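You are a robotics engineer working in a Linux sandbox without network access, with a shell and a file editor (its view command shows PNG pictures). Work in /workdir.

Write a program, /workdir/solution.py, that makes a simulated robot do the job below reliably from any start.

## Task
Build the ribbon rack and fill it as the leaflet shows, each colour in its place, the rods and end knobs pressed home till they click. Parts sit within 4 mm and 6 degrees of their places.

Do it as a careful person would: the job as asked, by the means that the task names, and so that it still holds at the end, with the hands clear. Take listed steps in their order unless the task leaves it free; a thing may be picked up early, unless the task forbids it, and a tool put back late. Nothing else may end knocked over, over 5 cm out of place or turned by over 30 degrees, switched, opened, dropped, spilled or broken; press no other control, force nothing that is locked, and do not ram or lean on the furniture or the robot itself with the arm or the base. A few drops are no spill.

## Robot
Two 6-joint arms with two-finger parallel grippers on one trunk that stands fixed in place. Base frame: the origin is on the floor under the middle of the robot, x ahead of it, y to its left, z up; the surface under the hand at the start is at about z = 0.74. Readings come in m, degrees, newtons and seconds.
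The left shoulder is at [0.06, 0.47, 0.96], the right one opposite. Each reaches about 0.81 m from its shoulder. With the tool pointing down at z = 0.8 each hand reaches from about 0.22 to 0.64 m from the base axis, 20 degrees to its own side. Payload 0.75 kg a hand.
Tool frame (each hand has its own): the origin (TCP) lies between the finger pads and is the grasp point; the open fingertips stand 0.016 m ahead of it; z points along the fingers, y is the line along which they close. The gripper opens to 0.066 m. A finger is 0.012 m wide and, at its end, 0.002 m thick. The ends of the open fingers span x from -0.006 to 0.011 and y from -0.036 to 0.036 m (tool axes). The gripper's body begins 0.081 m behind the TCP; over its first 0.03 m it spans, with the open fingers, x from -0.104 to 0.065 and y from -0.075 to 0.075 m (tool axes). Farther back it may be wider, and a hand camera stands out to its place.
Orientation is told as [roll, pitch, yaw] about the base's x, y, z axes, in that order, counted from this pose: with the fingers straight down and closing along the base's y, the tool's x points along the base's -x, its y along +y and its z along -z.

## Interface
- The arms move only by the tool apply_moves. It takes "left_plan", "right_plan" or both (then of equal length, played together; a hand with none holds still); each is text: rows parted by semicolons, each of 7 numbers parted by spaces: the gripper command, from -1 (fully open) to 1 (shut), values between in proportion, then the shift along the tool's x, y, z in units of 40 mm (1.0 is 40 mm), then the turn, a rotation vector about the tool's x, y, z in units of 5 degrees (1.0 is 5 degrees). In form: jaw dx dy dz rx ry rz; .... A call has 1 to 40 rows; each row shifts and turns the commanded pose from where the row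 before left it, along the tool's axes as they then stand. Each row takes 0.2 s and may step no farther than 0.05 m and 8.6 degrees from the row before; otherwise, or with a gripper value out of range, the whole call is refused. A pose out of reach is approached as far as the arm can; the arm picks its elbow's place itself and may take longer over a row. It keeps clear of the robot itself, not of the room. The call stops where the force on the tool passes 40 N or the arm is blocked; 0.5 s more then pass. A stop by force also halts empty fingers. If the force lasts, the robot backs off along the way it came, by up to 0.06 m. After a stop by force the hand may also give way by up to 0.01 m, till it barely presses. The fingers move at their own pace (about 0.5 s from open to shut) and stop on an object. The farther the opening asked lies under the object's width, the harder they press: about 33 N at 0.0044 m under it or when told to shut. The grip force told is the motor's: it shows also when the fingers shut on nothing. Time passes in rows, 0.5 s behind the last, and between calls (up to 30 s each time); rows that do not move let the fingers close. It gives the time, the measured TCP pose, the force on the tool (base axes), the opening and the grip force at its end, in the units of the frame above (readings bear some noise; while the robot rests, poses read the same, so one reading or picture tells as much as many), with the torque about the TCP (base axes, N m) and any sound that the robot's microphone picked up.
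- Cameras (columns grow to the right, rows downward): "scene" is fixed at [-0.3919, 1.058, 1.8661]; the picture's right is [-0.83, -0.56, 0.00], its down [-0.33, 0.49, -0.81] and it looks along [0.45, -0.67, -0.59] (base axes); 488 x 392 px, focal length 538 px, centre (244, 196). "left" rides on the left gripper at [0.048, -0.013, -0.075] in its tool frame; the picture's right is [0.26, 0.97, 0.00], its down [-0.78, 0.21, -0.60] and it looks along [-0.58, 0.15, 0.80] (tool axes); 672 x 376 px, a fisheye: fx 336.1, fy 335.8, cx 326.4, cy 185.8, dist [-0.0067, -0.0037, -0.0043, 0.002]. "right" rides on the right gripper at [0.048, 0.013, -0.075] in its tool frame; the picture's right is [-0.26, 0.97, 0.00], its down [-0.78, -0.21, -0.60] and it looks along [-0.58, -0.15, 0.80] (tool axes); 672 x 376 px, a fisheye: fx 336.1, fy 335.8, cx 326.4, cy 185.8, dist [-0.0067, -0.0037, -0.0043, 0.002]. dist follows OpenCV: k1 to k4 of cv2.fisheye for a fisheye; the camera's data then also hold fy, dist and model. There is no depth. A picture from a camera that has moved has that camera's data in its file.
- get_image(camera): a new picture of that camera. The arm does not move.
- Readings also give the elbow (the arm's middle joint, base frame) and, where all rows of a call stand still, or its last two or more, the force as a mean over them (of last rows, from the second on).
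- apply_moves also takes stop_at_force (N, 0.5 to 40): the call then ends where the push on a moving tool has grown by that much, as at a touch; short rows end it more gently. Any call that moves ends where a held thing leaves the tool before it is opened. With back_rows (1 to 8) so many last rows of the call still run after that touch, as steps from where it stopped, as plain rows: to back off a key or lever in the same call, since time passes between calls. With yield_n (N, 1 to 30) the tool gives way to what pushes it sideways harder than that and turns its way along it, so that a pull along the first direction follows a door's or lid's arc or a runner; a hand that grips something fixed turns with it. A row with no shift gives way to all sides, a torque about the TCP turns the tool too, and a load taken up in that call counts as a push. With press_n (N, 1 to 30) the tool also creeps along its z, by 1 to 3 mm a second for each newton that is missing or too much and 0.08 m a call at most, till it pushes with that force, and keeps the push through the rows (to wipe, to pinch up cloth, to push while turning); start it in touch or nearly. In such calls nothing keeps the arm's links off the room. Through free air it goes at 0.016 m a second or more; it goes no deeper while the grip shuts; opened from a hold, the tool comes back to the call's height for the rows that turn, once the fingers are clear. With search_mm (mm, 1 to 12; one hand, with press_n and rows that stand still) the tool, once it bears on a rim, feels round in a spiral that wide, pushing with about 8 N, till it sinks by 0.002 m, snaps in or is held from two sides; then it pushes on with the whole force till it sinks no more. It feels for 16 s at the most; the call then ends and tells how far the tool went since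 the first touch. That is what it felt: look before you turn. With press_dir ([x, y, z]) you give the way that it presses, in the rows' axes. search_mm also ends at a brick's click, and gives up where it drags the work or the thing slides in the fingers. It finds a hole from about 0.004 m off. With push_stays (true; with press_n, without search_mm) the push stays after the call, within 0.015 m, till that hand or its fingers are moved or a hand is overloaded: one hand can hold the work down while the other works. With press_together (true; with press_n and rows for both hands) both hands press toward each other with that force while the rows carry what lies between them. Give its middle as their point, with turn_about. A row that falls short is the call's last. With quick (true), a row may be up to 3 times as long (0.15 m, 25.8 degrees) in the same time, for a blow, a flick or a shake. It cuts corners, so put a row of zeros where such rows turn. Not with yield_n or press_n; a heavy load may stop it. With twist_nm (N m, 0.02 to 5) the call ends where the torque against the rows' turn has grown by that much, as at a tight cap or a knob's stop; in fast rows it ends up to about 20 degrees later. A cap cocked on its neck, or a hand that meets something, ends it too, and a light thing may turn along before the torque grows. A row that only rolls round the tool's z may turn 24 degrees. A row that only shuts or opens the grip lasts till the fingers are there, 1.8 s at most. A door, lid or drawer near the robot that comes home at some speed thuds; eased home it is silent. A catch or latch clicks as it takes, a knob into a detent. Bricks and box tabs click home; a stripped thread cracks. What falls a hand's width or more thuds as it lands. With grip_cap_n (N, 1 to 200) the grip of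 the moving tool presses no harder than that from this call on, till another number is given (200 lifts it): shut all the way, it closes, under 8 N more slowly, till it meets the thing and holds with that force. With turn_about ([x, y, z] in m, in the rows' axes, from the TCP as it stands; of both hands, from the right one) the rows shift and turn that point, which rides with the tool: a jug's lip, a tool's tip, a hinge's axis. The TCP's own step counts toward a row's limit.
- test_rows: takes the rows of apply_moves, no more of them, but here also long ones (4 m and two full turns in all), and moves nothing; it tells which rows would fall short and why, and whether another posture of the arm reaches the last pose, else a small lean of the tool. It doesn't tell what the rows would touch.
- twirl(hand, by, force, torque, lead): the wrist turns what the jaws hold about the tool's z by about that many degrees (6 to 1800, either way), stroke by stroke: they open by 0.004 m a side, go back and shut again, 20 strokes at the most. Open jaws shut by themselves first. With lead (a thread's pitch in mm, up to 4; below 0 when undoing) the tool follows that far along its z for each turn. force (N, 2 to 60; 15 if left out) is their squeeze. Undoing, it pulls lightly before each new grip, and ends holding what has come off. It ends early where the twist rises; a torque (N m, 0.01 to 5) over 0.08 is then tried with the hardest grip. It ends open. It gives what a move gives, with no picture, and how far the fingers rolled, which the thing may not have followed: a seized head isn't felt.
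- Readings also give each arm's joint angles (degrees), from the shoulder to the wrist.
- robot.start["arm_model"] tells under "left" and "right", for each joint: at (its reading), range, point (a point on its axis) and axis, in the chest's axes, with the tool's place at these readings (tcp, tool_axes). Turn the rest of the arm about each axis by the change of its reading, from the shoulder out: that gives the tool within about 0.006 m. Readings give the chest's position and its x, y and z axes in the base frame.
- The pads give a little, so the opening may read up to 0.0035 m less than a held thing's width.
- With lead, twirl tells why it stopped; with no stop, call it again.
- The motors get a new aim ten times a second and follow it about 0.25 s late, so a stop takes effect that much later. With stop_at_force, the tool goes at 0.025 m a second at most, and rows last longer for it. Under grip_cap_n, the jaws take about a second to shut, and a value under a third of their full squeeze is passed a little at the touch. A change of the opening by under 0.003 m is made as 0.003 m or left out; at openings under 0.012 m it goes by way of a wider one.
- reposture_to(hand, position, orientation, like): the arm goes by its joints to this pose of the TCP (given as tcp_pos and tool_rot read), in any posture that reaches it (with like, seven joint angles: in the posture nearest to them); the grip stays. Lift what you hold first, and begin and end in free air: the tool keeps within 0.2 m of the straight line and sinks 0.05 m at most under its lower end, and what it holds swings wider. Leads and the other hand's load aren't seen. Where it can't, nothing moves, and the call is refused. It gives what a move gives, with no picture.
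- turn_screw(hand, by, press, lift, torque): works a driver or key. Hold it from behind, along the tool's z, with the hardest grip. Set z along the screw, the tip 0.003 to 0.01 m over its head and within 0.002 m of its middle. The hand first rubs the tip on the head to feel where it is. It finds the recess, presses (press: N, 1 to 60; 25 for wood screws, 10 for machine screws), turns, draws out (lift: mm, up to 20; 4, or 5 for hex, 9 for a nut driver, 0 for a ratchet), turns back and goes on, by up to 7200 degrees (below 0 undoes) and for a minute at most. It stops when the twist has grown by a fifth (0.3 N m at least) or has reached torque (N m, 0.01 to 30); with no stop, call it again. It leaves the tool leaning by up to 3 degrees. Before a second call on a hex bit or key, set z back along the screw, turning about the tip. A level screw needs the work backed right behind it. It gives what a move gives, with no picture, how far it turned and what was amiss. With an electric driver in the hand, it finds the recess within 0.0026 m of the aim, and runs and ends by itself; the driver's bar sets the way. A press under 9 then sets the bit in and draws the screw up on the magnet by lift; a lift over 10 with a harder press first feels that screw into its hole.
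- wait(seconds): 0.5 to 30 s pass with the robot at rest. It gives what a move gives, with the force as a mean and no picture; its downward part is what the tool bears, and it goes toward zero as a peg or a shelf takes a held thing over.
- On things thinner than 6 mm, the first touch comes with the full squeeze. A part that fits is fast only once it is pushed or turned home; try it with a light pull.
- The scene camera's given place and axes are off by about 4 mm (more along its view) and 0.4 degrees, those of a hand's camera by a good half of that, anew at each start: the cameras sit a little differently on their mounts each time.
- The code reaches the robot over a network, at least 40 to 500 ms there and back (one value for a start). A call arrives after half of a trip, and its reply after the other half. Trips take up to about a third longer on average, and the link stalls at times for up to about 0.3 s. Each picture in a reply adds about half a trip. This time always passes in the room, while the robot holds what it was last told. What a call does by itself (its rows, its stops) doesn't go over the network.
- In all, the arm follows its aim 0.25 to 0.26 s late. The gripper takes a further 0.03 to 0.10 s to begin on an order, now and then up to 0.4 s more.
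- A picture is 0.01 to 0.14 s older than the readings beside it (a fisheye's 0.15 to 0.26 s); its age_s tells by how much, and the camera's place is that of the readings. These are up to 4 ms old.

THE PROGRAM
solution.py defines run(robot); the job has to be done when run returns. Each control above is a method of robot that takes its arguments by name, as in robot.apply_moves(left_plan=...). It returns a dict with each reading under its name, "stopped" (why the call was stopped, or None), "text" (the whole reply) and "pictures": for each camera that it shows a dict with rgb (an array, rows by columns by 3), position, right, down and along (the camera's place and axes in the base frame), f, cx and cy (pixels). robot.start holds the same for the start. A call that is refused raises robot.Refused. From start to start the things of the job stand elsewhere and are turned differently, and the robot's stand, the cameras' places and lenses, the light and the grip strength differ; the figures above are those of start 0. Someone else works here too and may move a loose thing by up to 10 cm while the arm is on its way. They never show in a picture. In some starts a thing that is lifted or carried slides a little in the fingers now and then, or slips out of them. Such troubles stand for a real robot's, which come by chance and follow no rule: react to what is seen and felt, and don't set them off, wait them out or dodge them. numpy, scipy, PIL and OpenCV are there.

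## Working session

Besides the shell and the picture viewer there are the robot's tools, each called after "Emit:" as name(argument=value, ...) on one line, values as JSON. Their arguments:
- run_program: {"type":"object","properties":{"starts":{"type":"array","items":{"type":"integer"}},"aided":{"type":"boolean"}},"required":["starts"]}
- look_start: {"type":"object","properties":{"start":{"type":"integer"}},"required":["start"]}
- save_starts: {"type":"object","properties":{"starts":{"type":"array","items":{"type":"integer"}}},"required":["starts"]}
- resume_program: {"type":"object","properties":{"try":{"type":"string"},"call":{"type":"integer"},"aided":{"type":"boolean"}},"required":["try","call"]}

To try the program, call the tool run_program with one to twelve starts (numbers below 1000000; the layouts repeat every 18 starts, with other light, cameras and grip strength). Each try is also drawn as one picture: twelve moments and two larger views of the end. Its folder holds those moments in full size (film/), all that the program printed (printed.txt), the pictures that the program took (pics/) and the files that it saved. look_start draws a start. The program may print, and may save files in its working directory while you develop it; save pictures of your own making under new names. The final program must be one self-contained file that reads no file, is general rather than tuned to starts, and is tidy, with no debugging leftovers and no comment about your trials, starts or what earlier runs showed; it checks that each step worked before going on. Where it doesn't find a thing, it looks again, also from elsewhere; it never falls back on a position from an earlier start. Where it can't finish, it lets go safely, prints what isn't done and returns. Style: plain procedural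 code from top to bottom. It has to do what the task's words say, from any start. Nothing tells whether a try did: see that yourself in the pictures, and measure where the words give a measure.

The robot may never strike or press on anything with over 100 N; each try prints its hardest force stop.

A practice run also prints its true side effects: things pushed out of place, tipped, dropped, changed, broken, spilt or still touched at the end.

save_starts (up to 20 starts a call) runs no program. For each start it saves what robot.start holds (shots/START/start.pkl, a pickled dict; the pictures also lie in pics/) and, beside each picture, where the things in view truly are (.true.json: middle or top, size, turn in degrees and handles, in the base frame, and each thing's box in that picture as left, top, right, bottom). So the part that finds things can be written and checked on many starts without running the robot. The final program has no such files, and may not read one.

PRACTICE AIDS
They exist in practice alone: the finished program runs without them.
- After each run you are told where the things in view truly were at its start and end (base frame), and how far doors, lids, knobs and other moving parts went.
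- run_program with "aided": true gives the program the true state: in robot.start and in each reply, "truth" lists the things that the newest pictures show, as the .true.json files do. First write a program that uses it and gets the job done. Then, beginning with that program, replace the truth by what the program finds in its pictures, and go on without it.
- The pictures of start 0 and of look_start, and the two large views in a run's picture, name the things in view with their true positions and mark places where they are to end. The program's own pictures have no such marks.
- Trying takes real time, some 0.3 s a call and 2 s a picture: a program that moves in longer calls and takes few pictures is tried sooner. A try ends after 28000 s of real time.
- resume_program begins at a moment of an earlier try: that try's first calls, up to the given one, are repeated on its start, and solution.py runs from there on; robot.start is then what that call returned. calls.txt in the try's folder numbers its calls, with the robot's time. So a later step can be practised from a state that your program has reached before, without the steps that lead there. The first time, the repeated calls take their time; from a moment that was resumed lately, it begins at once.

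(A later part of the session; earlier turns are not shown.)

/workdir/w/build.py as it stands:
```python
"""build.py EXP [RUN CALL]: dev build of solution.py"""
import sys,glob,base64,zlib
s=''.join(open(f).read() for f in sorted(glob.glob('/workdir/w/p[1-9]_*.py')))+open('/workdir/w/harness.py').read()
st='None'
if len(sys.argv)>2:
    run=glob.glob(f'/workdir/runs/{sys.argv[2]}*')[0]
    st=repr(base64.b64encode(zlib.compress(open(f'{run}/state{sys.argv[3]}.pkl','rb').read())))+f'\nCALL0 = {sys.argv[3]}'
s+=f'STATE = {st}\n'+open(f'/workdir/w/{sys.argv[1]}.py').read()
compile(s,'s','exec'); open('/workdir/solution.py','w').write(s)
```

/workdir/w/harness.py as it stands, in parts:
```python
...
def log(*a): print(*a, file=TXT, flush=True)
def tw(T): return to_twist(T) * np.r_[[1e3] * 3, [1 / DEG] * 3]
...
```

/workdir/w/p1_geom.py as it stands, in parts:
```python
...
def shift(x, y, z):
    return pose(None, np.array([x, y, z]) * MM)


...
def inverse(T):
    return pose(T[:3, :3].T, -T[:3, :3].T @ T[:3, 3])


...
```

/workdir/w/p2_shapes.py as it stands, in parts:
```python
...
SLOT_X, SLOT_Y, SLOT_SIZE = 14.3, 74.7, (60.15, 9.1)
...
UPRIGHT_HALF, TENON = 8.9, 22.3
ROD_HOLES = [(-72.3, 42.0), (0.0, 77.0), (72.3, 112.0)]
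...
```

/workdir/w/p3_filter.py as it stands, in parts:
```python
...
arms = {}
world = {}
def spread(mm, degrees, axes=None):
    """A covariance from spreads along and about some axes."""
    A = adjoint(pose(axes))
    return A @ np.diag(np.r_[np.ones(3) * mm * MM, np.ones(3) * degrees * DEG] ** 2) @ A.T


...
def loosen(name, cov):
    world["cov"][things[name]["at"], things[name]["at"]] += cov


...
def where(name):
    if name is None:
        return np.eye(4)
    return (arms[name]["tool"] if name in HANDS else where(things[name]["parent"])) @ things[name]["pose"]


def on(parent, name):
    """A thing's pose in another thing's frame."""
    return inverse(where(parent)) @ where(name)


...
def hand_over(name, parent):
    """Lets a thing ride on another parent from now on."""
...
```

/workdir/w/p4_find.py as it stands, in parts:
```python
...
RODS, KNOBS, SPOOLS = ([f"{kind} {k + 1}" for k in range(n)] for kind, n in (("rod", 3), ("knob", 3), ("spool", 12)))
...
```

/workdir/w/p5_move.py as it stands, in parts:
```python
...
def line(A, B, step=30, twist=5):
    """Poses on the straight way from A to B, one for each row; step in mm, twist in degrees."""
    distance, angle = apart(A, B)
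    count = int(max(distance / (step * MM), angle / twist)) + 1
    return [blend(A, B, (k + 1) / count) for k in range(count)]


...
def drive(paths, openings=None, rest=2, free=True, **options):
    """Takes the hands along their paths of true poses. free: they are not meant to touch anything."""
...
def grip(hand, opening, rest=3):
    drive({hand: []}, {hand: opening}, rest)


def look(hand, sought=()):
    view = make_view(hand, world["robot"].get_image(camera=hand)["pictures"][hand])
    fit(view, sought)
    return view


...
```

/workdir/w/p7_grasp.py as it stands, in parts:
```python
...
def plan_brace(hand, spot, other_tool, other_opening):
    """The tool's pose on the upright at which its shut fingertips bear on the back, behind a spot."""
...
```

View /workdir/w/a.png

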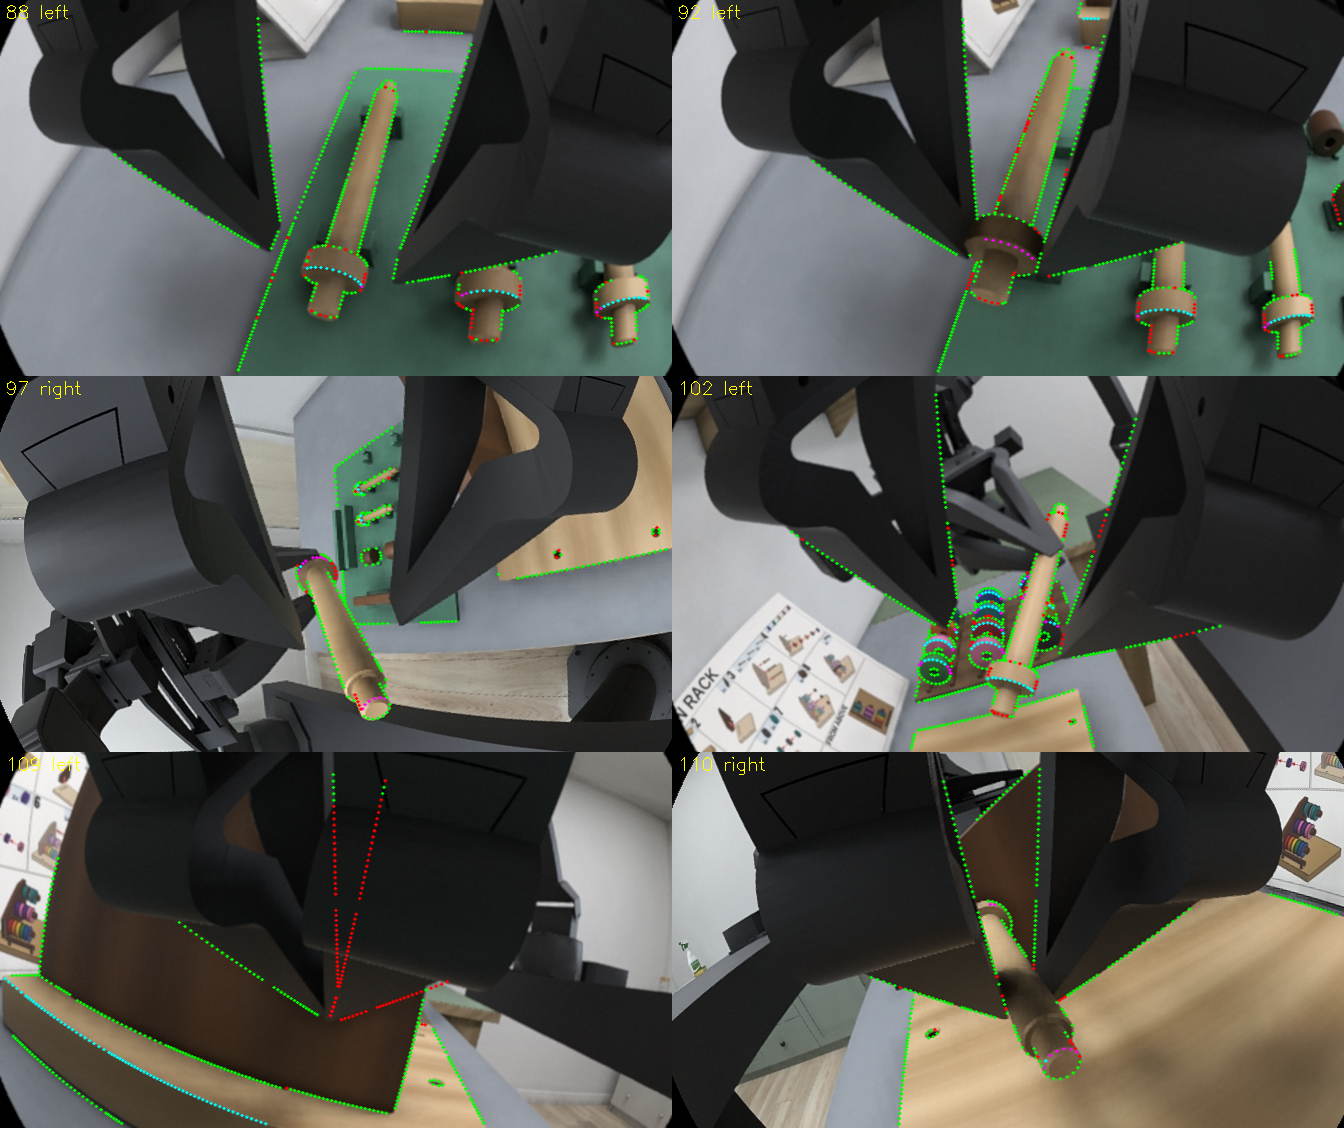

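View /workdir/runs/014_start7/film.png

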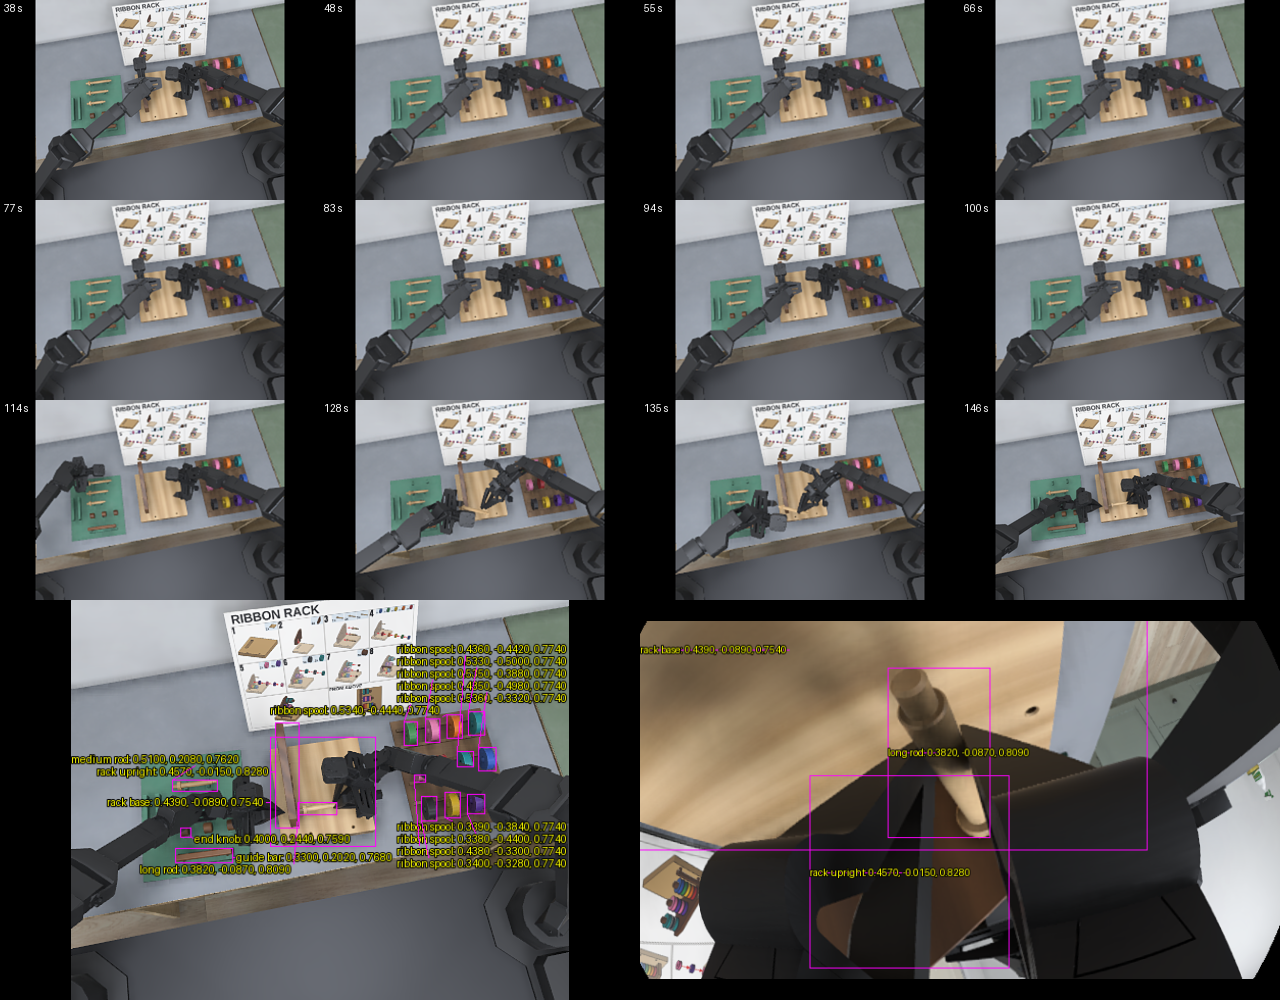

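```bash
cd /workdir/w; cat > x8.py <<'E'
def info(tag, A, B): log('   ', tag, tw(inverse(A) @ B).round(1))
def main():
    k = 0; name = RODS[k]; h, o = 'right', 'left'
    seat = shift(ROD_HOLES[k][0], -UPRIGHT_HALF, ROD_HOLES[k][1])
    goal = lambda d: where('upright') @ seat @ shift(0, -d, 0) @ on(name, h)
    B = plan_brace(o, ROD_HOLES[k], goal(0), 0.012)
    brace = lambda d: where('upright') @ shift(0, d, 0) @ B
    at = lambda: info('rod', where('upright') @ seat, where(name))
    for d in (12, 7, 2):
        drive({o: line(where(o), brace(0.5), 4), h: line(where(h), goal(d), 3)}, free=False); at()
    look(o); look(h, [name]); at()
    axis = where('upright')[:3, 1]
    arms[o]['push_at'] = np.array([0.004, 0, 0.0157]); arms[h]['push_at'] = np.array([0.0025, 0, 0.009])
    for f in (4, 8, 12, 16, 20, 24, 28):
        arms[h]['push'], arms[o]['push'] = axis * f, -axis * f; log('push', f)
        drive({o: [brace(0)], h: [goal(0)]}, free=False); at()
        if 'click' in world['reply']['text']: log(world['reply']['text'][-300:], [k for k in world['reply'] if 'left' not in k and 'right' not in k]); break
    look(o); look(h, [name]); at()
    for f in (f / 2, 0):
        arms[h]['push'], arms[o]['push'] = axis * f, -axis * f
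        drive({o: [brace(0)], h: [goal(0)]}, free=False); at()
    hand_over(name, 'upright'); loosen('upright', spread(1, 1)); loosen('base', spread([2, 2, 0], [0, 0, 1]))
    grip(h, 0.03); drive({o: line(where(o), brace(30), 10), h: line(where(h), where(h) @ shift(0, 0, -50), 10)})
    look(o, ['upright']); look(h, [name]); at(); info('upright', where('base') @ shift(SLOT_X, SLOT_Y, 0), where('upright')); log(tw(where('base')))
E
python3 build.py x8 014 110
```

```text
(no output)
```

Emit:
resume_program(try="014_start7", call=110)

```text
start 7: the program ran to its end; ended at 169 s after 20 calls; force stops 0; side effects: none; picture: runs/015_start7/film.png
truly, at the start (base frame, m): rack base middle [0.439, -0.089, 0.754], turned -92.0 degrees; rack upright middle [0.447, 0.315, 0.828], turned -3.0 degrees; ribbon spool middle [0.437, -0.386, 0.774], turned -1.0 degrees; ribbon spool middle [0.534, -0.444, 0.774], turned -1.0 degrees; ribbon spool middle [0.339, -0.384, 0.774], turned -1.0 degrees; ribbon spool middle [0.536, -0.332, 0.774], turned -1.0 degrees; ribbon spool middle [0.435, -0.498, 0.774], turned -1.0 degrees; ribbon spool middle [0.338, -0.44, 0.774], turned -1.0 degrees; ribbon spool middle [0.535, -0.388, 0.774], turned -1.0 degrees; ribbon spool middle [0.337, -0.496, 0.774], turned -1.0 degrees; ribbon spool middle [0.438, -0.33, 0.774], turned -1.0 degrees; ribbon spool middle [0.533, -0.5, 0.774], turned -1.0 degrees; ribbon spool middle [0.34, -0.328, 0.774], turned -1.0 degrees; ribbon spool middle [0.436, -0.442, 0.774], turned -1.0 degrees; guide bar middle [0.329, 0.202, 0.768], turned -93.0 degrees; long rod middle [0.56, 0.195, 0.762], turned -3.0 degrees
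truly, at the end (base frame, m): rack base middle [0.439, -0.09, 0.754], turned -92.0 degrees; rack upright middle [0.457, -0.015, 0.828], turned -2.0 degrees; ribbon spool middle [0.534, -0.444, 0.774], turned -1.0 degrees; ribbon spool middle [0.339, -0.384, 0.774], turned -1.0 degrees; ribbon spool middle [0.536, -0.332, 0.774], turned -1.0 degrees; ribbon spool middle [0.435, -0.498, 0.774], turned -1.0 degrees; ribbon spool middle [0.338, -0.44, 0.774], turned -1.0 degrees; ribbon spool middle [0.535, -0.388, 0.774], turned -1.0 degrees; ribbon spool middle [0.337, -0.496, 0.774], turned -1.0 degrees; ribbon spool middle [0.438, -0.33, 0.774], turned -1.0 degrees; ribbon spool middle [0.533, -0.5, 0.774], turned -1.0 degrees; ribbon spool middle [0.34, -0.328, 0.774], turned -1.0 degrees; guide bar middle [0.33, 0.202, 0.768], turned -93.0 degrees; long rod middle [0.383, -0.071, 0.81], turned -2.0 degrees; end knob middle [0.4, 0.244, 0.759], turned -4.0 degrees; medium rod middle [0.51, 0.208, 0.762], turned -3.0 degrees
calls 130 real 22
```

```bash
cat /workdir/runs/015*/log.txt | cut -c1-190
```

```text
brace 0.9463737862582874 [-72.3   22.56  49.86  94.15  94.15 -49.01] [  42.08   40.22   96.24   88.85   38.87 -122.84]
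  #111 l t148 n2 at [384.   8. 817.] err [-0.8 -0.3 -1.6 -0.   0.1 -0.2] F [-4.6, 4.3, 2.5] gap 0.0 g 23.3
  #111 r t148 n2 at [ 383. -112.  819.] err [ 0.8  0.4  0.2 -0.2  0.   0.1] F [-4.2, -2.9, 1.3] gap 10.4 g 33.0
    rod [  0.7 -11.6  -0.1  -0.2   0.    0.1]
  #112 l t150 n1 at [385.   9. 818.] err [ 0.   0.6 -0.4  0.3  0.1  0.2] F [4.2, -3.7, -3.4] gap 0.0 g 23.7
  #112 r t150 n2 at [ 383. -106.  819.] err [ 0.6  1.   0.4  0.1  0.1 -0.1] F [-2.6, -3.3, 1.4] gap 10.4 g 32.6
    rod [ 0.7 -5.9  0.4  0.1  0.1 -0.1]
  #113 l t151 n1 at [385.   8. 819.] err [ 0.3 -0.4 -0.  -0.  -0.1  0.2] F [-3.5, 3.1, 3.3] gap 0.0 g 22.9
  #113 r t151 n2 at [ 383. -103.  819.] err [ 0.2 -0.5 -0.1  0.1 -0.3 -0.1] F [-4.2, -4.8, 2.2] gap 10.4 g 33.5
    rod [ 0.4 -2.5  0.   0.1 -0.3 -0.1]
  #114 l see f-1:69/0.03 f1:77/0.49 base:126/0.97 up:86/0.99
  #115 r see base:54/0.96 up:13/1.00 rod1:56/0.88
    rod [ 0.7 -1.5 -0.3  0.  -0.2 -0.2]
push 4
  #116 l t153 n1 at [385.   8. 818.] err [ 0.2  0.1 -1.1  0.   0.1  0.3] F [-4.1, 8.7, 1.2] gap 0.0 g 23.9
  #116 r t153 n1 at [ 384. -102.  819.] err [ 1.1 -1.3  0.4 -0.2 -0.   0.2] F [-4.5, -13.2, 2.4] gap 10.4 g 32.8
    rod [ 1.  -1.3  0.2 -0.2 -0.   0.2]
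push 8
  #117   heard: snap
  #117 l t154 n1 at [386.   7. 819.] err [ 0.7 -0.5 -0.2  0.1  0.1  0.1] F [0.4, 9.9, -3.6] gap 0.0 g 23.4
  #117 r t154 n1 at [ 384. -101.  819.] err [ 0.8 -0.9  0.4 -0.3  0.2  0. ] F [0.2, -12.9, 2.2] gap 10.4 g 32.9
    rod [ 0.8 -0.9  0.1 -0.3  0.2  0. ]
push 12
  #118 l t156 n1 at [386.   7. 819.] err [ 0.7 -0.6  0.2  0.1 -0.1  0. ] F [1.8, 10.6, -3.4] gap 0.0 g 23.8
  #118 r t156 n1 at [ 384. -101.  819.] err [ 0.9 -0.9  0.3 -0.2  0.1  0. ] F [-0.5, -16.1, 3.0] gap 10.4 g 33.2
    rod [ 0.8 -0.9  0.1 -0.2  0.1  0. ]
push 16
  #119 l t157 n1 at [386.   7. 819.] err [ 0.6 -0.8  0.6  0.  -0.1 -0. ] F [4.5, 13.8, -3.5] gap 0.0 g 23.8
  #119 r t157 n1 at [ 384. -101.  819.] err [ 1.  -0.8  0.2 -0.2 -0.  -0. ] F [0.4, -20.1, 2.9] gap 10.4 g 32.7
    rod [ 1.  -0.8 -0.1 -0.2 -0.  -0. ]
push 20
  #120 l t158 n1 at [386.   6. 820.] err [ 1.2 -1.1  1.3 -0.2 -0.2  0.1] F [2.2, 20.0, -0.9] gap 0.0 g 23.3
  #120 r t158 n1 at [ 384. -101.  818.] err [ 1.2 -0.4 -0.5 -0.2 -0.3  0. ] F [1.0, -20.9, 1.6] gap 10.4 g 32.8
    rod [ 1.2 -0.4 -0.8 -0.2 -0.3  0. ]
push 24
  #121 l t159 n1 at [386.   7. 820.] err [ 0.7 -0.9  1.   0.  -0.2  0.1] F [2.6, 23.2, 0.0] gap 0.0 g 23.3
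  #121 r t159 n1 at [383. -99. 820.] err [-0.   0.8  0.8  0.1  0.   0. ] F [2.1, -21.9, -0.3] gap 10.4 g 32.4
    rod [-0.1  0.8  1.   0.1  0.   0. ]
push 28
  #122 l t161 n1 at [386.   6. 820.] err [ 0.8 -1.5  1.6 -0.3 -0.   0.1] F [-2.2, 27.2, 2.2] gap 0.0 g 23.9
  #122 r t161 n1 at [383. -99. 820.] err [ 0.2  1.6  0.8  0.1 -0.1  0. ] F [-1.3, -23.5, 0.1] gap 10.4 g 32.7
    rod [ 0.1  1.6  0.9  0.1 -0.1  0. ]
  #123 l see f-1:69/0.03 f1:77/0.49 base:120/0.96 up:80/0.99
  #124 r see base:63/0.95 up:13/1.00 rod1:52/0.63
    rod [ 0.3  2.6  0.7  0.1 -0.2 -0.1]
  #125 l t163 n1 at [387.   7. 820.] err [ 1.5 -0.9  1.  -0.2 -0.1  0.1] F [0.0, 15.1, -1.2] gap 0.0 g 23.7
  #125 r t163 n1 at [383. -98. 820.] err [ 0.3  2.2  0.7  0.2 -0.1 -0.1] F [2.1, -10.4, -0.7] gap 10.4 g 32.9
    rod [ 0.4  2.2  1.   0.2 -0.1 -0.1]
  #126 l t164 n1 at [385.   8. 820.] err [ 0.1  0.1  0.7  0.1 -0.1 -0. ] F [4.8, -3.8, -3.3] gap 0.0 g 23.1
  #126 r t164 n1 at [383. -99. 820.] err [ 0.   1.8  0.9  0.3 -0.1 -0.1] F [4.1, 5.2, 0.2] gap 10.4 g 32.7
    rod [ 0.1  1.8  1.3  0.3 -0.1 -0.1]
  #127 r t166 n0 at [382. -99. 820.] err  F [-2.8, -2.5, -0.6] gap 30.3 g 0.0
  #128 l t168 n3 at [386.  37. 820.] err [-0.4 -0.6  0.8  0.2  0.1 -0.1] F [4.4, -4.3, -4.1] gap 0.0 g 23.0
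  #128 r t168 n6 at [ 387. -129.  859.] err [-1.5 -0.7 -1.3 -0.   0.3  0.2] F [5.3, 3.1, -2.1] gap 30.3 g 0.0
  #129 l see f-1:69/0.03 base:143/0.99 up:77/0.97
  #130 r see base:97/0.99 up:60/0.98 rod1:86/0.76
    rod [ 0.2  1.6  1.2  0.3 -0.1 -0.1]
    upright [ 0.9  0.3  0.9  0.6 -0.1  0.1]
[439.03 -92.55 768.01  -0.02  -0.03  -1.8 ]
== end call 130
```

```bash
cd /workdir/w; ls; wc -l p*.py harness.py build.py; cat p1_geom.py p2_shapes.py
```

```text
a.png
b.png
ba.py
ba7.pkl
build.py
c.png
crop.py
dev.py
e2.py
e3.py
fing.py
geo.py
harness.py
j.py
j2.py
k.py
k2.py
k3.py
kin.py
lay.py
mont.py
mounts.pkl
off.py
ov.py
p1_geom.py
p2_shapes.py
p3_filter.py
p4_find.py
p5_move.py
p6_plan.py
p7_grasp.py
plot.py
sh.py
show.py
t1.py
t2.py
t3.py
t4.py
t5.py
t6.py
vis0.py
x1.py
x2.py
x3.py
x4.py
x5.py
x6.py
x7.py
x8.py
  154 p1_geom.py
  181 p2_shapes.py
  473 p3_filter.py
  153 p4_find.py
  163 p5_move.py
  120 p6_plan.py
  171 p7_grasp.py
   13 plot.py
   58 harness.py
    9 build.py
 1495 total
"""Builds the ribbon rack with two arms and their hand cameras.

Every part has a shape model. Its edges are fitted to the hand pictures, and one Kalman filter keeps the
poses of the parts together with the errors of the arms' readings. All moves aim at the filter's poses.
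Lengths are in metres (in mm where a table says so), angles in degrees. Poses are 4 x 4 matrices.
"""
import cv2
import numpy as np
from scipy.linalg import block_diag
from scipy.optimize import linear_sum_assignment
from scipy.spatial import ConvexHull

MM = 0.001
DEG = np.pi / 180
X, Y, Z = np.eye(3)
HANDS = ("left", "right")
OTHER = {"left": "right", "right": "left"}
TABLE = 0.74


# ---------------------------------------------------------------- poses

def unit(v):
    return np.asarray(v, float) / (np.linalg.norm(v) + 1e-12)


def skew(v):
    return np.array([[0, -v[2], v[1]], [v[2], 0, -v[0]], [-v[1], v[0], 0]])


def rotation(vector):
    return cv2.Rodrigues(np.array(vector, float))[0]


def turn(axis, degrees):
    return rotation(unit(axis) * degrees * DEG)


def rotation_vector(R):
    sine = np.array([R[2, 1] - R[1, 2], R[0, 2] - R[2, 0], R[1, 0] - R[0, 1]]) / 2
    angle = np.arctan2(np.linalg.norm(sine), (np.trace(R) - 1) / 2)
    return unit(sine) * angle if angle < 3 else cv2.Rodrigues(np.array(R, float))[0].ravel()


def swing(a, b):
    """The least rotation that takes direction a to direction b."""
    axis = np.cross(a, b)
    return rotation(unit(axis) * np.arctan2(np.linalg.norm(axis), np.dot(a, b)))


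def pose(R=None, p=(0, 0, 0)):
    T = np.eye(4)
    T[:3, 3] = p
    if R is not None:
        T[:3, :3] = R
    return T


def shift(x, y, z):
    return pose(None, np.array([x, y, z]) * MM)


def moved(T, step):
    return pose(T[:3, :3], T[:3, 3] + step)


def inverse(T):
    return pose(T[:3, :3].T, -T[:3, :3].T @ T[:3, 3])


def apply(T, points):
    return np.asarray(points) @ T[:3, :3].T + T[:3, 3]


def from_twist(twist):
    return pose(rotation(twist[3:]), twist[:3])


def to_twist(T):
    return np.r_[T[:3, 3], rotation_vector(T[:3, :3])]


def adjoint(T):
    A = np.zeros((6, 6))
    A[:3, :3] = A[3:, 3:] = T[:3, :3]
    A[:3, 3:] = skew(T[:3, 3]) @ T[:3, :3]
    return A


def blend(A, B, part):
    R = A[:3, :3] @ rotation(rotation_vector(A[:3, :3].T @ B[:3, :3]) * part)
    return pose(R, A[:3, 3] + (B[:3, 3] - A[:3, 3]) * part)


def apart(A, B):
    """Distance and angle between two poses."""
    twist = to_twist(inverse(A) @ B)
    return np.linalg.norm(twist[:3]), np.linalg.norm(twist[3:]) / DEG


def heading(T):
    return np.arctan2(T[1, 0], T[0, 0]) / DEG


def wrap(degrees):
    return (degrees + 180) % 360 - 180


# ---------------------------------------------------------------- the arms' kinematics

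SIDE = {"left": -1, "right": 1}
UPPER_ARM, FOREARM, HAND_LENGTH, ARM_BEND = 0.3059, 0.3, 0.1997, 78.77
FLANGE = np.array([[0, 0, 1.0], [0, 1, 0], [-1, 0, 0]])
DOWN = np.diag([-1.0, 1, -1])


def shoulder(hand):
    return np.array([0.06, -0.47 * SIDE[hand], 0.96])


def links(hand, q):
    """The tool's pose, and a point and the axis of each joint."""
    s = SIDE[hand]
    waist = turn(Z, s * q[0])
    elbow = shoulder(hand) + waist @ turn(Y, q[1] - ARM_BEND) @ X * UPPER_ARM
    forearm = waist @ turn(Y, q[1] + q[2] - 90)
    wrist = elbow + forearm[:, 0] * FOREARM
    rolled = forearm @ turn(X, s * q[3])
    R = rolled @ turn(Y, q[4]) @ turn(X, s * q[5]) @ FLANGE
    points = np.array([shoulder(hand), shoulder(hand), elbow, wrist, wrist, wrist])
    axes = np.array([s * Z, waist[:, 1], waist[:, 1], s * forearm[:, 0], rolled[:, 1], s * R[:, 2]])
    return pose(R, wrist + R[:, 2] * HAND_LENGTH), points, axes


def joints_for(hand, T):
    """The joint angles for a tool pose, with the elbow up and the wrist bent down."""
    s = SIDE[hand]
    wrist = T[:3, 3] - T[:3, 2] * HAND_LENGTH - shoulder(hand)
    rise = np.arcsin(wrist[2] / np.linalg.norm(wrist)) / DEG
    d = np.clip(np.linalg.norm(wrist), 0.05, UPPER_ARM + FOREARM - 1e-5)
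    upper = np.arccos((UPPER_ARM ** 2 + d * d - FOREARM ** 2) / (2 * UPPER_ARM * d)) / DEG
    lower = np.arccos((FOREARM ** 2 + d * d - UPPER_ARM ** 2) / (2 * FOREARM * d)) / DEG
    waist = np.arctan2(wrist[1], wrist[0]) / DEG
    lift = ARM_BEND - rise - upper
    bend = 90 - lift - rise + lower
    M = (turn(Z, waist) @ turn(Y, lift + bend - 90)).T @ T[:3, :3] @ FLANGE.T
    return np.array([s * waist, lift, bend, s * np.arctan2(M[1, 0], -M[2, 0]) / DEG,
                     np.arccos(np.clip(M[0, 0], -1, 1)) / DEG, s * np.arctan2(M[0, 1], M[0, 2]) / DEG])


def ease(hand, T):
    """How many degrees the nearest joint is from a limit or a singular posture; below 0, out of reach."""
    q = joints_for(hand, T)
    return min(68 - q[1], q[2] - 26, 150 - q[2], 120 - abs(q[3]), q[4] - 12, 118 - q[4], 168 - abs(q[5]))


# ---------------------------------------------------------------- shapes (given in mm)
# The rack's frame lies in the middle of the base's top: x along the slot toward the upright's tall end,
# y along the rods toward the upright. Every part has these axes when it is in its place.

OUTLINE, CREASE, HOLLOW = 0, 1, 2      # an edge shows only against the background, always, or as a dark hole's rim


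def edge_points(points, along, face_a, face_b, kind, spacing):
    count = len(points)
    index = np.arange(count) - count // 2
    rank = np.where(index == 0, 16, np.minimum(index & -index, 16))
    columns = [points * MM] + [np.broadcast_to(v, (count, 3)) for v in (along, face_a, face_b)]
    return np.column_stack(columns + [np.full(count, kind), rank * spacing * MM])


def straight_edge(a, b, face_a, face_b, kind, margin=2.0):
    length = np.linalg.norm(np.subtract(b, a))
    steps = np.arange(margin, length - margin + 0.01, 1.5)
    steps += (length - margin - steps[-1]) / 2
    along = unit(np.subtract(b, a))
    return edge_points(a + steps[:, None] * along, along, face_a, face_b, kind, 1.5)


def round_edge(centre, face, radius, kind):
    count = 16 if radius < 6 else 32 if radius < 15 else 96
    angles = np.arange(count)[:, None] * 2 * np.pi / count
    across = unit(np.cross(face, [0.3, 0.5, 0.8]))
    out = across * np.cos(angles) + np.cross(face, across) * np.sin(angles)
    wall = -out if kind == HOLLOW else out
    return edge_points(centre + radius * out, np.cross(face, out), face, wall, kind, 2 * np.pi * radius / count)


def prism(outline, axis, low, high, kinds=(OUTLINE, CREASE, OUTLINE), margin=2.0):
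    """A convex outline drawn out along an axis. kinds: those of the low, high and side edges, or None."""
    outline = np.array(outline, float)
    runs = np.roll(outline, -1, 0) - outline
    normals = np.insert([unit([v, -u]) for u, v in runs], axis, 0, axis=1)
    up = np.eye(3)[axis]
    lows, highs = np.insert(outline, axis, low, axis=1), np.insert(outline, axis, high, axis=1)
    edges = []
    for i, normal in enumerate(normals):
        j = (i + 1) % len(normals)
        for kind, a, b, face in zip(kinds, (lows[i], highs[i], lows[j]), (lows[j], highs[j], highs[j]),
                                    (-up, up, normals[j])):
            if kind is not None:
                edges.append(straight_edge(a, b, normal, face, kind, margin))
    corners = np.vstack([lows, highs]) * MM
    planes = np.vstack([normals, -up, up])
    return {"corners": corners, "planes": planes, "offsets": (corners @ planes.T).max(0), "edges": edges}


def block(xs, ys, zs, kinds=(None, None, None), margin=2.0):
    return prism([(xs[0], ys[0]), (xs[1], ys[0]), (xs[1], ys[1]), (xs[0], ys[1])], 2, *zs, kinds, margin)


def drum(centre, axis, low, high, radius, rims=(None, None), sides=True):
    """A cylinder. rims: the kinds of its low and high rims, or None."""
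    centre = np.array(centre, float)
    ends = [centre + axis * low, centre + axis * high]
    edges = [round_edge(end, face, radius, kind) for end, face, kind in zip(ends, (-axis, axis), rims)
             if kind is not None]
    corners = np.vstack([round_edge(end, axis, radius, CREASE)[::1 if radius < 6 else 2 if radius < 15 else 4, :3]
                         for end in ends])
    return {"corners": corners, "start": ends[0] * MM, "axis": axis, "length": (high - low) * MM,
            "radius": radius * MM, "sides": sides, "edges": edges}


def hull(corners):
    """The convex body round some corners."""
    corners = np.array(corners, float) * MM
    planes = np.unique(ConvexHull(corners).equations.round(6), axis=0)
    return {"corners": corners, "planes": planes[:, :3], "offsets": -planes[:, 3], "edges": []}


def shape(colour, solids, marks=()):
    for solid in solids:
        solid["centre"] = (solid["corners"].min(0) + solid["corners"].max(0)) / 2
        solid["reach"] = np.linalg.norm(solid["corners"] - solid["centre"], axis=1).max() * 1.02
    edges = [e for solid in solids for e in solid["edges"]] + list(marks)
    return {"colour": colour, "solids": solids, "edges": np.vstack(edges + [np.zeros((0, 14))])}


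SLOT_X, SLOT_Y, SLOT_SIZE = 14.3, 74.7, (60.15, 9.1)
BASE_SIZE = (120, 110, 28)
BAR_X, BAR_Y, BAR_LEGS = -105.4, -10.0, 50.0
BAR_SHOULDER, BAR_FOOT = 24.0, 34.0
UPRIGHT_HALF, TENON = 8.9, 22.3
ROD_HOLES = [(-72.3, 42.0), (0.0, 77.0), (72.3, 112.0)]
ROD_ENDS = [111.4, 92.9, 74.4]
PEG, COLLAR, TIP = 11.4, 7.9, 10.0
SPOOL_WIDTH, SPOOL_RADIUS = 18.0, 28.0
KNOB_HALF, KNOB_RADIUS = 8.9, 12.5


def base_shape():
    x, y, height = BASE_SIZE
    corners = [np.array([SLOT_X + i * SLOT_SIZE[0], SLOT_Y + j * SLOT_SIZE[1], 0])
               for i, j in ((-1, -1), (1, -1), (1, 1), (-1, 1))]
    marks = [straight_edge(corners[i], corners[(i + 1) % 4], Z, wall, HOLLOW) for i, wall in enumerate((Y, -X, -Y, X))]
    marks += [round_edge([BAR_X, BAR_Y + s * BAR_LEGS, 0], Z, 3.4, HOLLOW) for s in (-1, 1)]
    return shape("beech", [block((-x, x), (-y, y), (-height, 0), (OUTLINE, CREASE, None), 6)], marks)


def upright_shape():
    plate = prism([(-100, 0), (100, 0), (100, 141.6), (51, 141.6), (-100, 69.7)], 1, -UPRIGHT_HALF, UPRIGHT_HALF,
                  (CREASE, CREASE, OUTLINE))
    plate["edges"] = [rows[(rows[:, 2] > 0) | (abs(rows[:, 0]) > 61 * MM)] for rows in plate["edges"]]
    tenon = block((-60, 60), (-UPRIGHT_HALF, UPRIGHT_HALF), (-TENON, 0), (OUTLINE, None, OUTLINE))
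    holes = [round_edge([x, -UPRIGHT_HALF, z], -Y, 5.1, HOLLOW) for x, z in ROD_HOLES]
    return shape("walnut", [plate, tenon], holes)


def rod_shape(end):
    return shape("beech", [drum((0, 0, 0), Y, 0, PEG, 4.75, (None, OUTLINE)),
                           drum((0, 0, 0), Y, -COLLAR, 0, 10.2, (CREASE, CREASE)),
                           drum((0, 0, 0), Y, TIP - end, -COLLAR, 5.85, (OUTLINE, None)),
                           drum((0, 0, 0), Y, -end, TIP - end, 3.65, (CREASE, None))])


def knob_shape():
    return shape("walnut", [drum((0, 0, 0), Y, -KNOB_HALF, KNOB_HALF, KNOB_RADIUS, (OUTLINE, OUTLINE))],
                 [round_edge([0, KNOB_HALF, 0], Y, 3.8, HOLLOW)])


def spool_shape(colour):
    half = SPOOL_WIDTH / 2
    return shape(colour, [drum((0, 0, 0), Y, -half, half, SPOOL_RADIUS, (CREASE, CREASE), False)],
                 [round_edge([0, s * half, 0], s * Y, 7.7, HOLLOW) for s in (-1, 1)])


def bar_shape():
    beam = block((-6.6, 6.6), (-63.7, 63.7), (-5.6, 5.6), (OUTLINE, OUTLINE, OUTLINE), 3)
    legs = [drum((0, s * BAR_LEGS, 0), Z, -BAR_SHOULDER, -6, 5.75, (OUTLINE, None)) for s in (-1, 1)]
    pegs = [drum((0, s * BAR_LEGS, 0), Z, -BAR_FOOT, -BAR_SHOULDER, 3.6, (OUTLINE, None)) for s in (-1, 1)]
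    return shape("walnut", [beam] + legs + pegs)


ROD_HOMES = [(120.1 - 52.1 * k, -66.4, 22) for k in range(3)]
KNOB_HOMES = [(-45.3, -75.6 - 55.1 * k, 19.4) for k in range(3)]
BAR_HOME = (-112.3, -121.3, 41.7)


def mat_shape():
    cradles = [block((x - 10.5, x + 10.5), (y - s - 3.5, y - s + 3.5), (6, 20))
               for (x, y, _), end in zip(ROD_HOMES, ROD_ENDS) for s in (17, end - 19)]
    cradles += [block((x - 14, x + 14), (y - 7, y + 7), (6, 10)) for x, y, _ in KNOB_HOMES]
    return shape("felt", [block((-150, 150), (-221.5, 28.5), (0, 6), (None, OUTLINE, None), 4),
                          block((-56, 56), (-16, 16), (6, 24.5)), block((-127, -99), (-184, -58), (6, 18.5))] + cradles)


def tray_shape():
    rails = [block((x + s * 23 - 3.5, x + s * 23 + 3.5), (-112, 112), (6, 13)) for x in (-98, 0, 98) for s in (-1, 1)]
    return shape("plywood", [block((-150, 150), (-120, 120), (0, 6), (OUTLINE, OUTLINE, None), 4)] + rails)


FINGER_OUTLINE = [[(9.5, 0, 15.7), (-1.4, 0, 15.7), (-11.7, 2.9, -12), (-23.3, 6.1, -45)],
                  [(8.4, 2.4, 15.5), (13.1, 12.5, -8), (18.6, 24.1, -35)]]
FINGER_BODY = [[(9.5, 0, 15.7), (-1.4, 0, 15.7), (8.4, 2.4, 15.7), (-1, 2.4, 15.7), (13.1, 12.5, -8), (-10, 12.5, -8),
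                (19.5, 25, -37), (-21, 25, -37), (19.5, 5, -37), (-21, 5, -37)],
               [(x, y, z) for x, z in ((19.5, -37), (26.5, -43), (28, -52), (22, -85), (-25, -85), (-31, -50),
                                       (-21, -37)) for y in (5.5, 28)]]


def finger_shape(side, outlined):
    """A finger with its inner face at y = 0; outlined: with the edges that the hand's own camera sees."""
    mirror = np.array([1, side, 1])
    marks = []
    for line in FINGER_OUTLINE if outlined else []:
        line = np.array(line) * mirror
        for a, b in zip(line, line[1:]):
            out = np.cross(b - a, a - [48, 0, -75])
            out = unit(out) * np.sign(out @ (a - mirror * [5, 6, -10]))
            marks.append(straight_edge(a, b, out, out, CREASE))
    return shape("finger", [hull(np.array(corners) * mirror) for corners in FINGER_BODY], marks)


def hand_shape():
    return shape("finger", [block((-40, 30), (-75, 75), (-125, -81)), block((-110, -30), (-24, 24), (-135, -81)),
                            block((25, 65), (-25, 25), (-100, -72)), drum((0, 0, 0), Z, -230, -125, 36, sides=False)])
```

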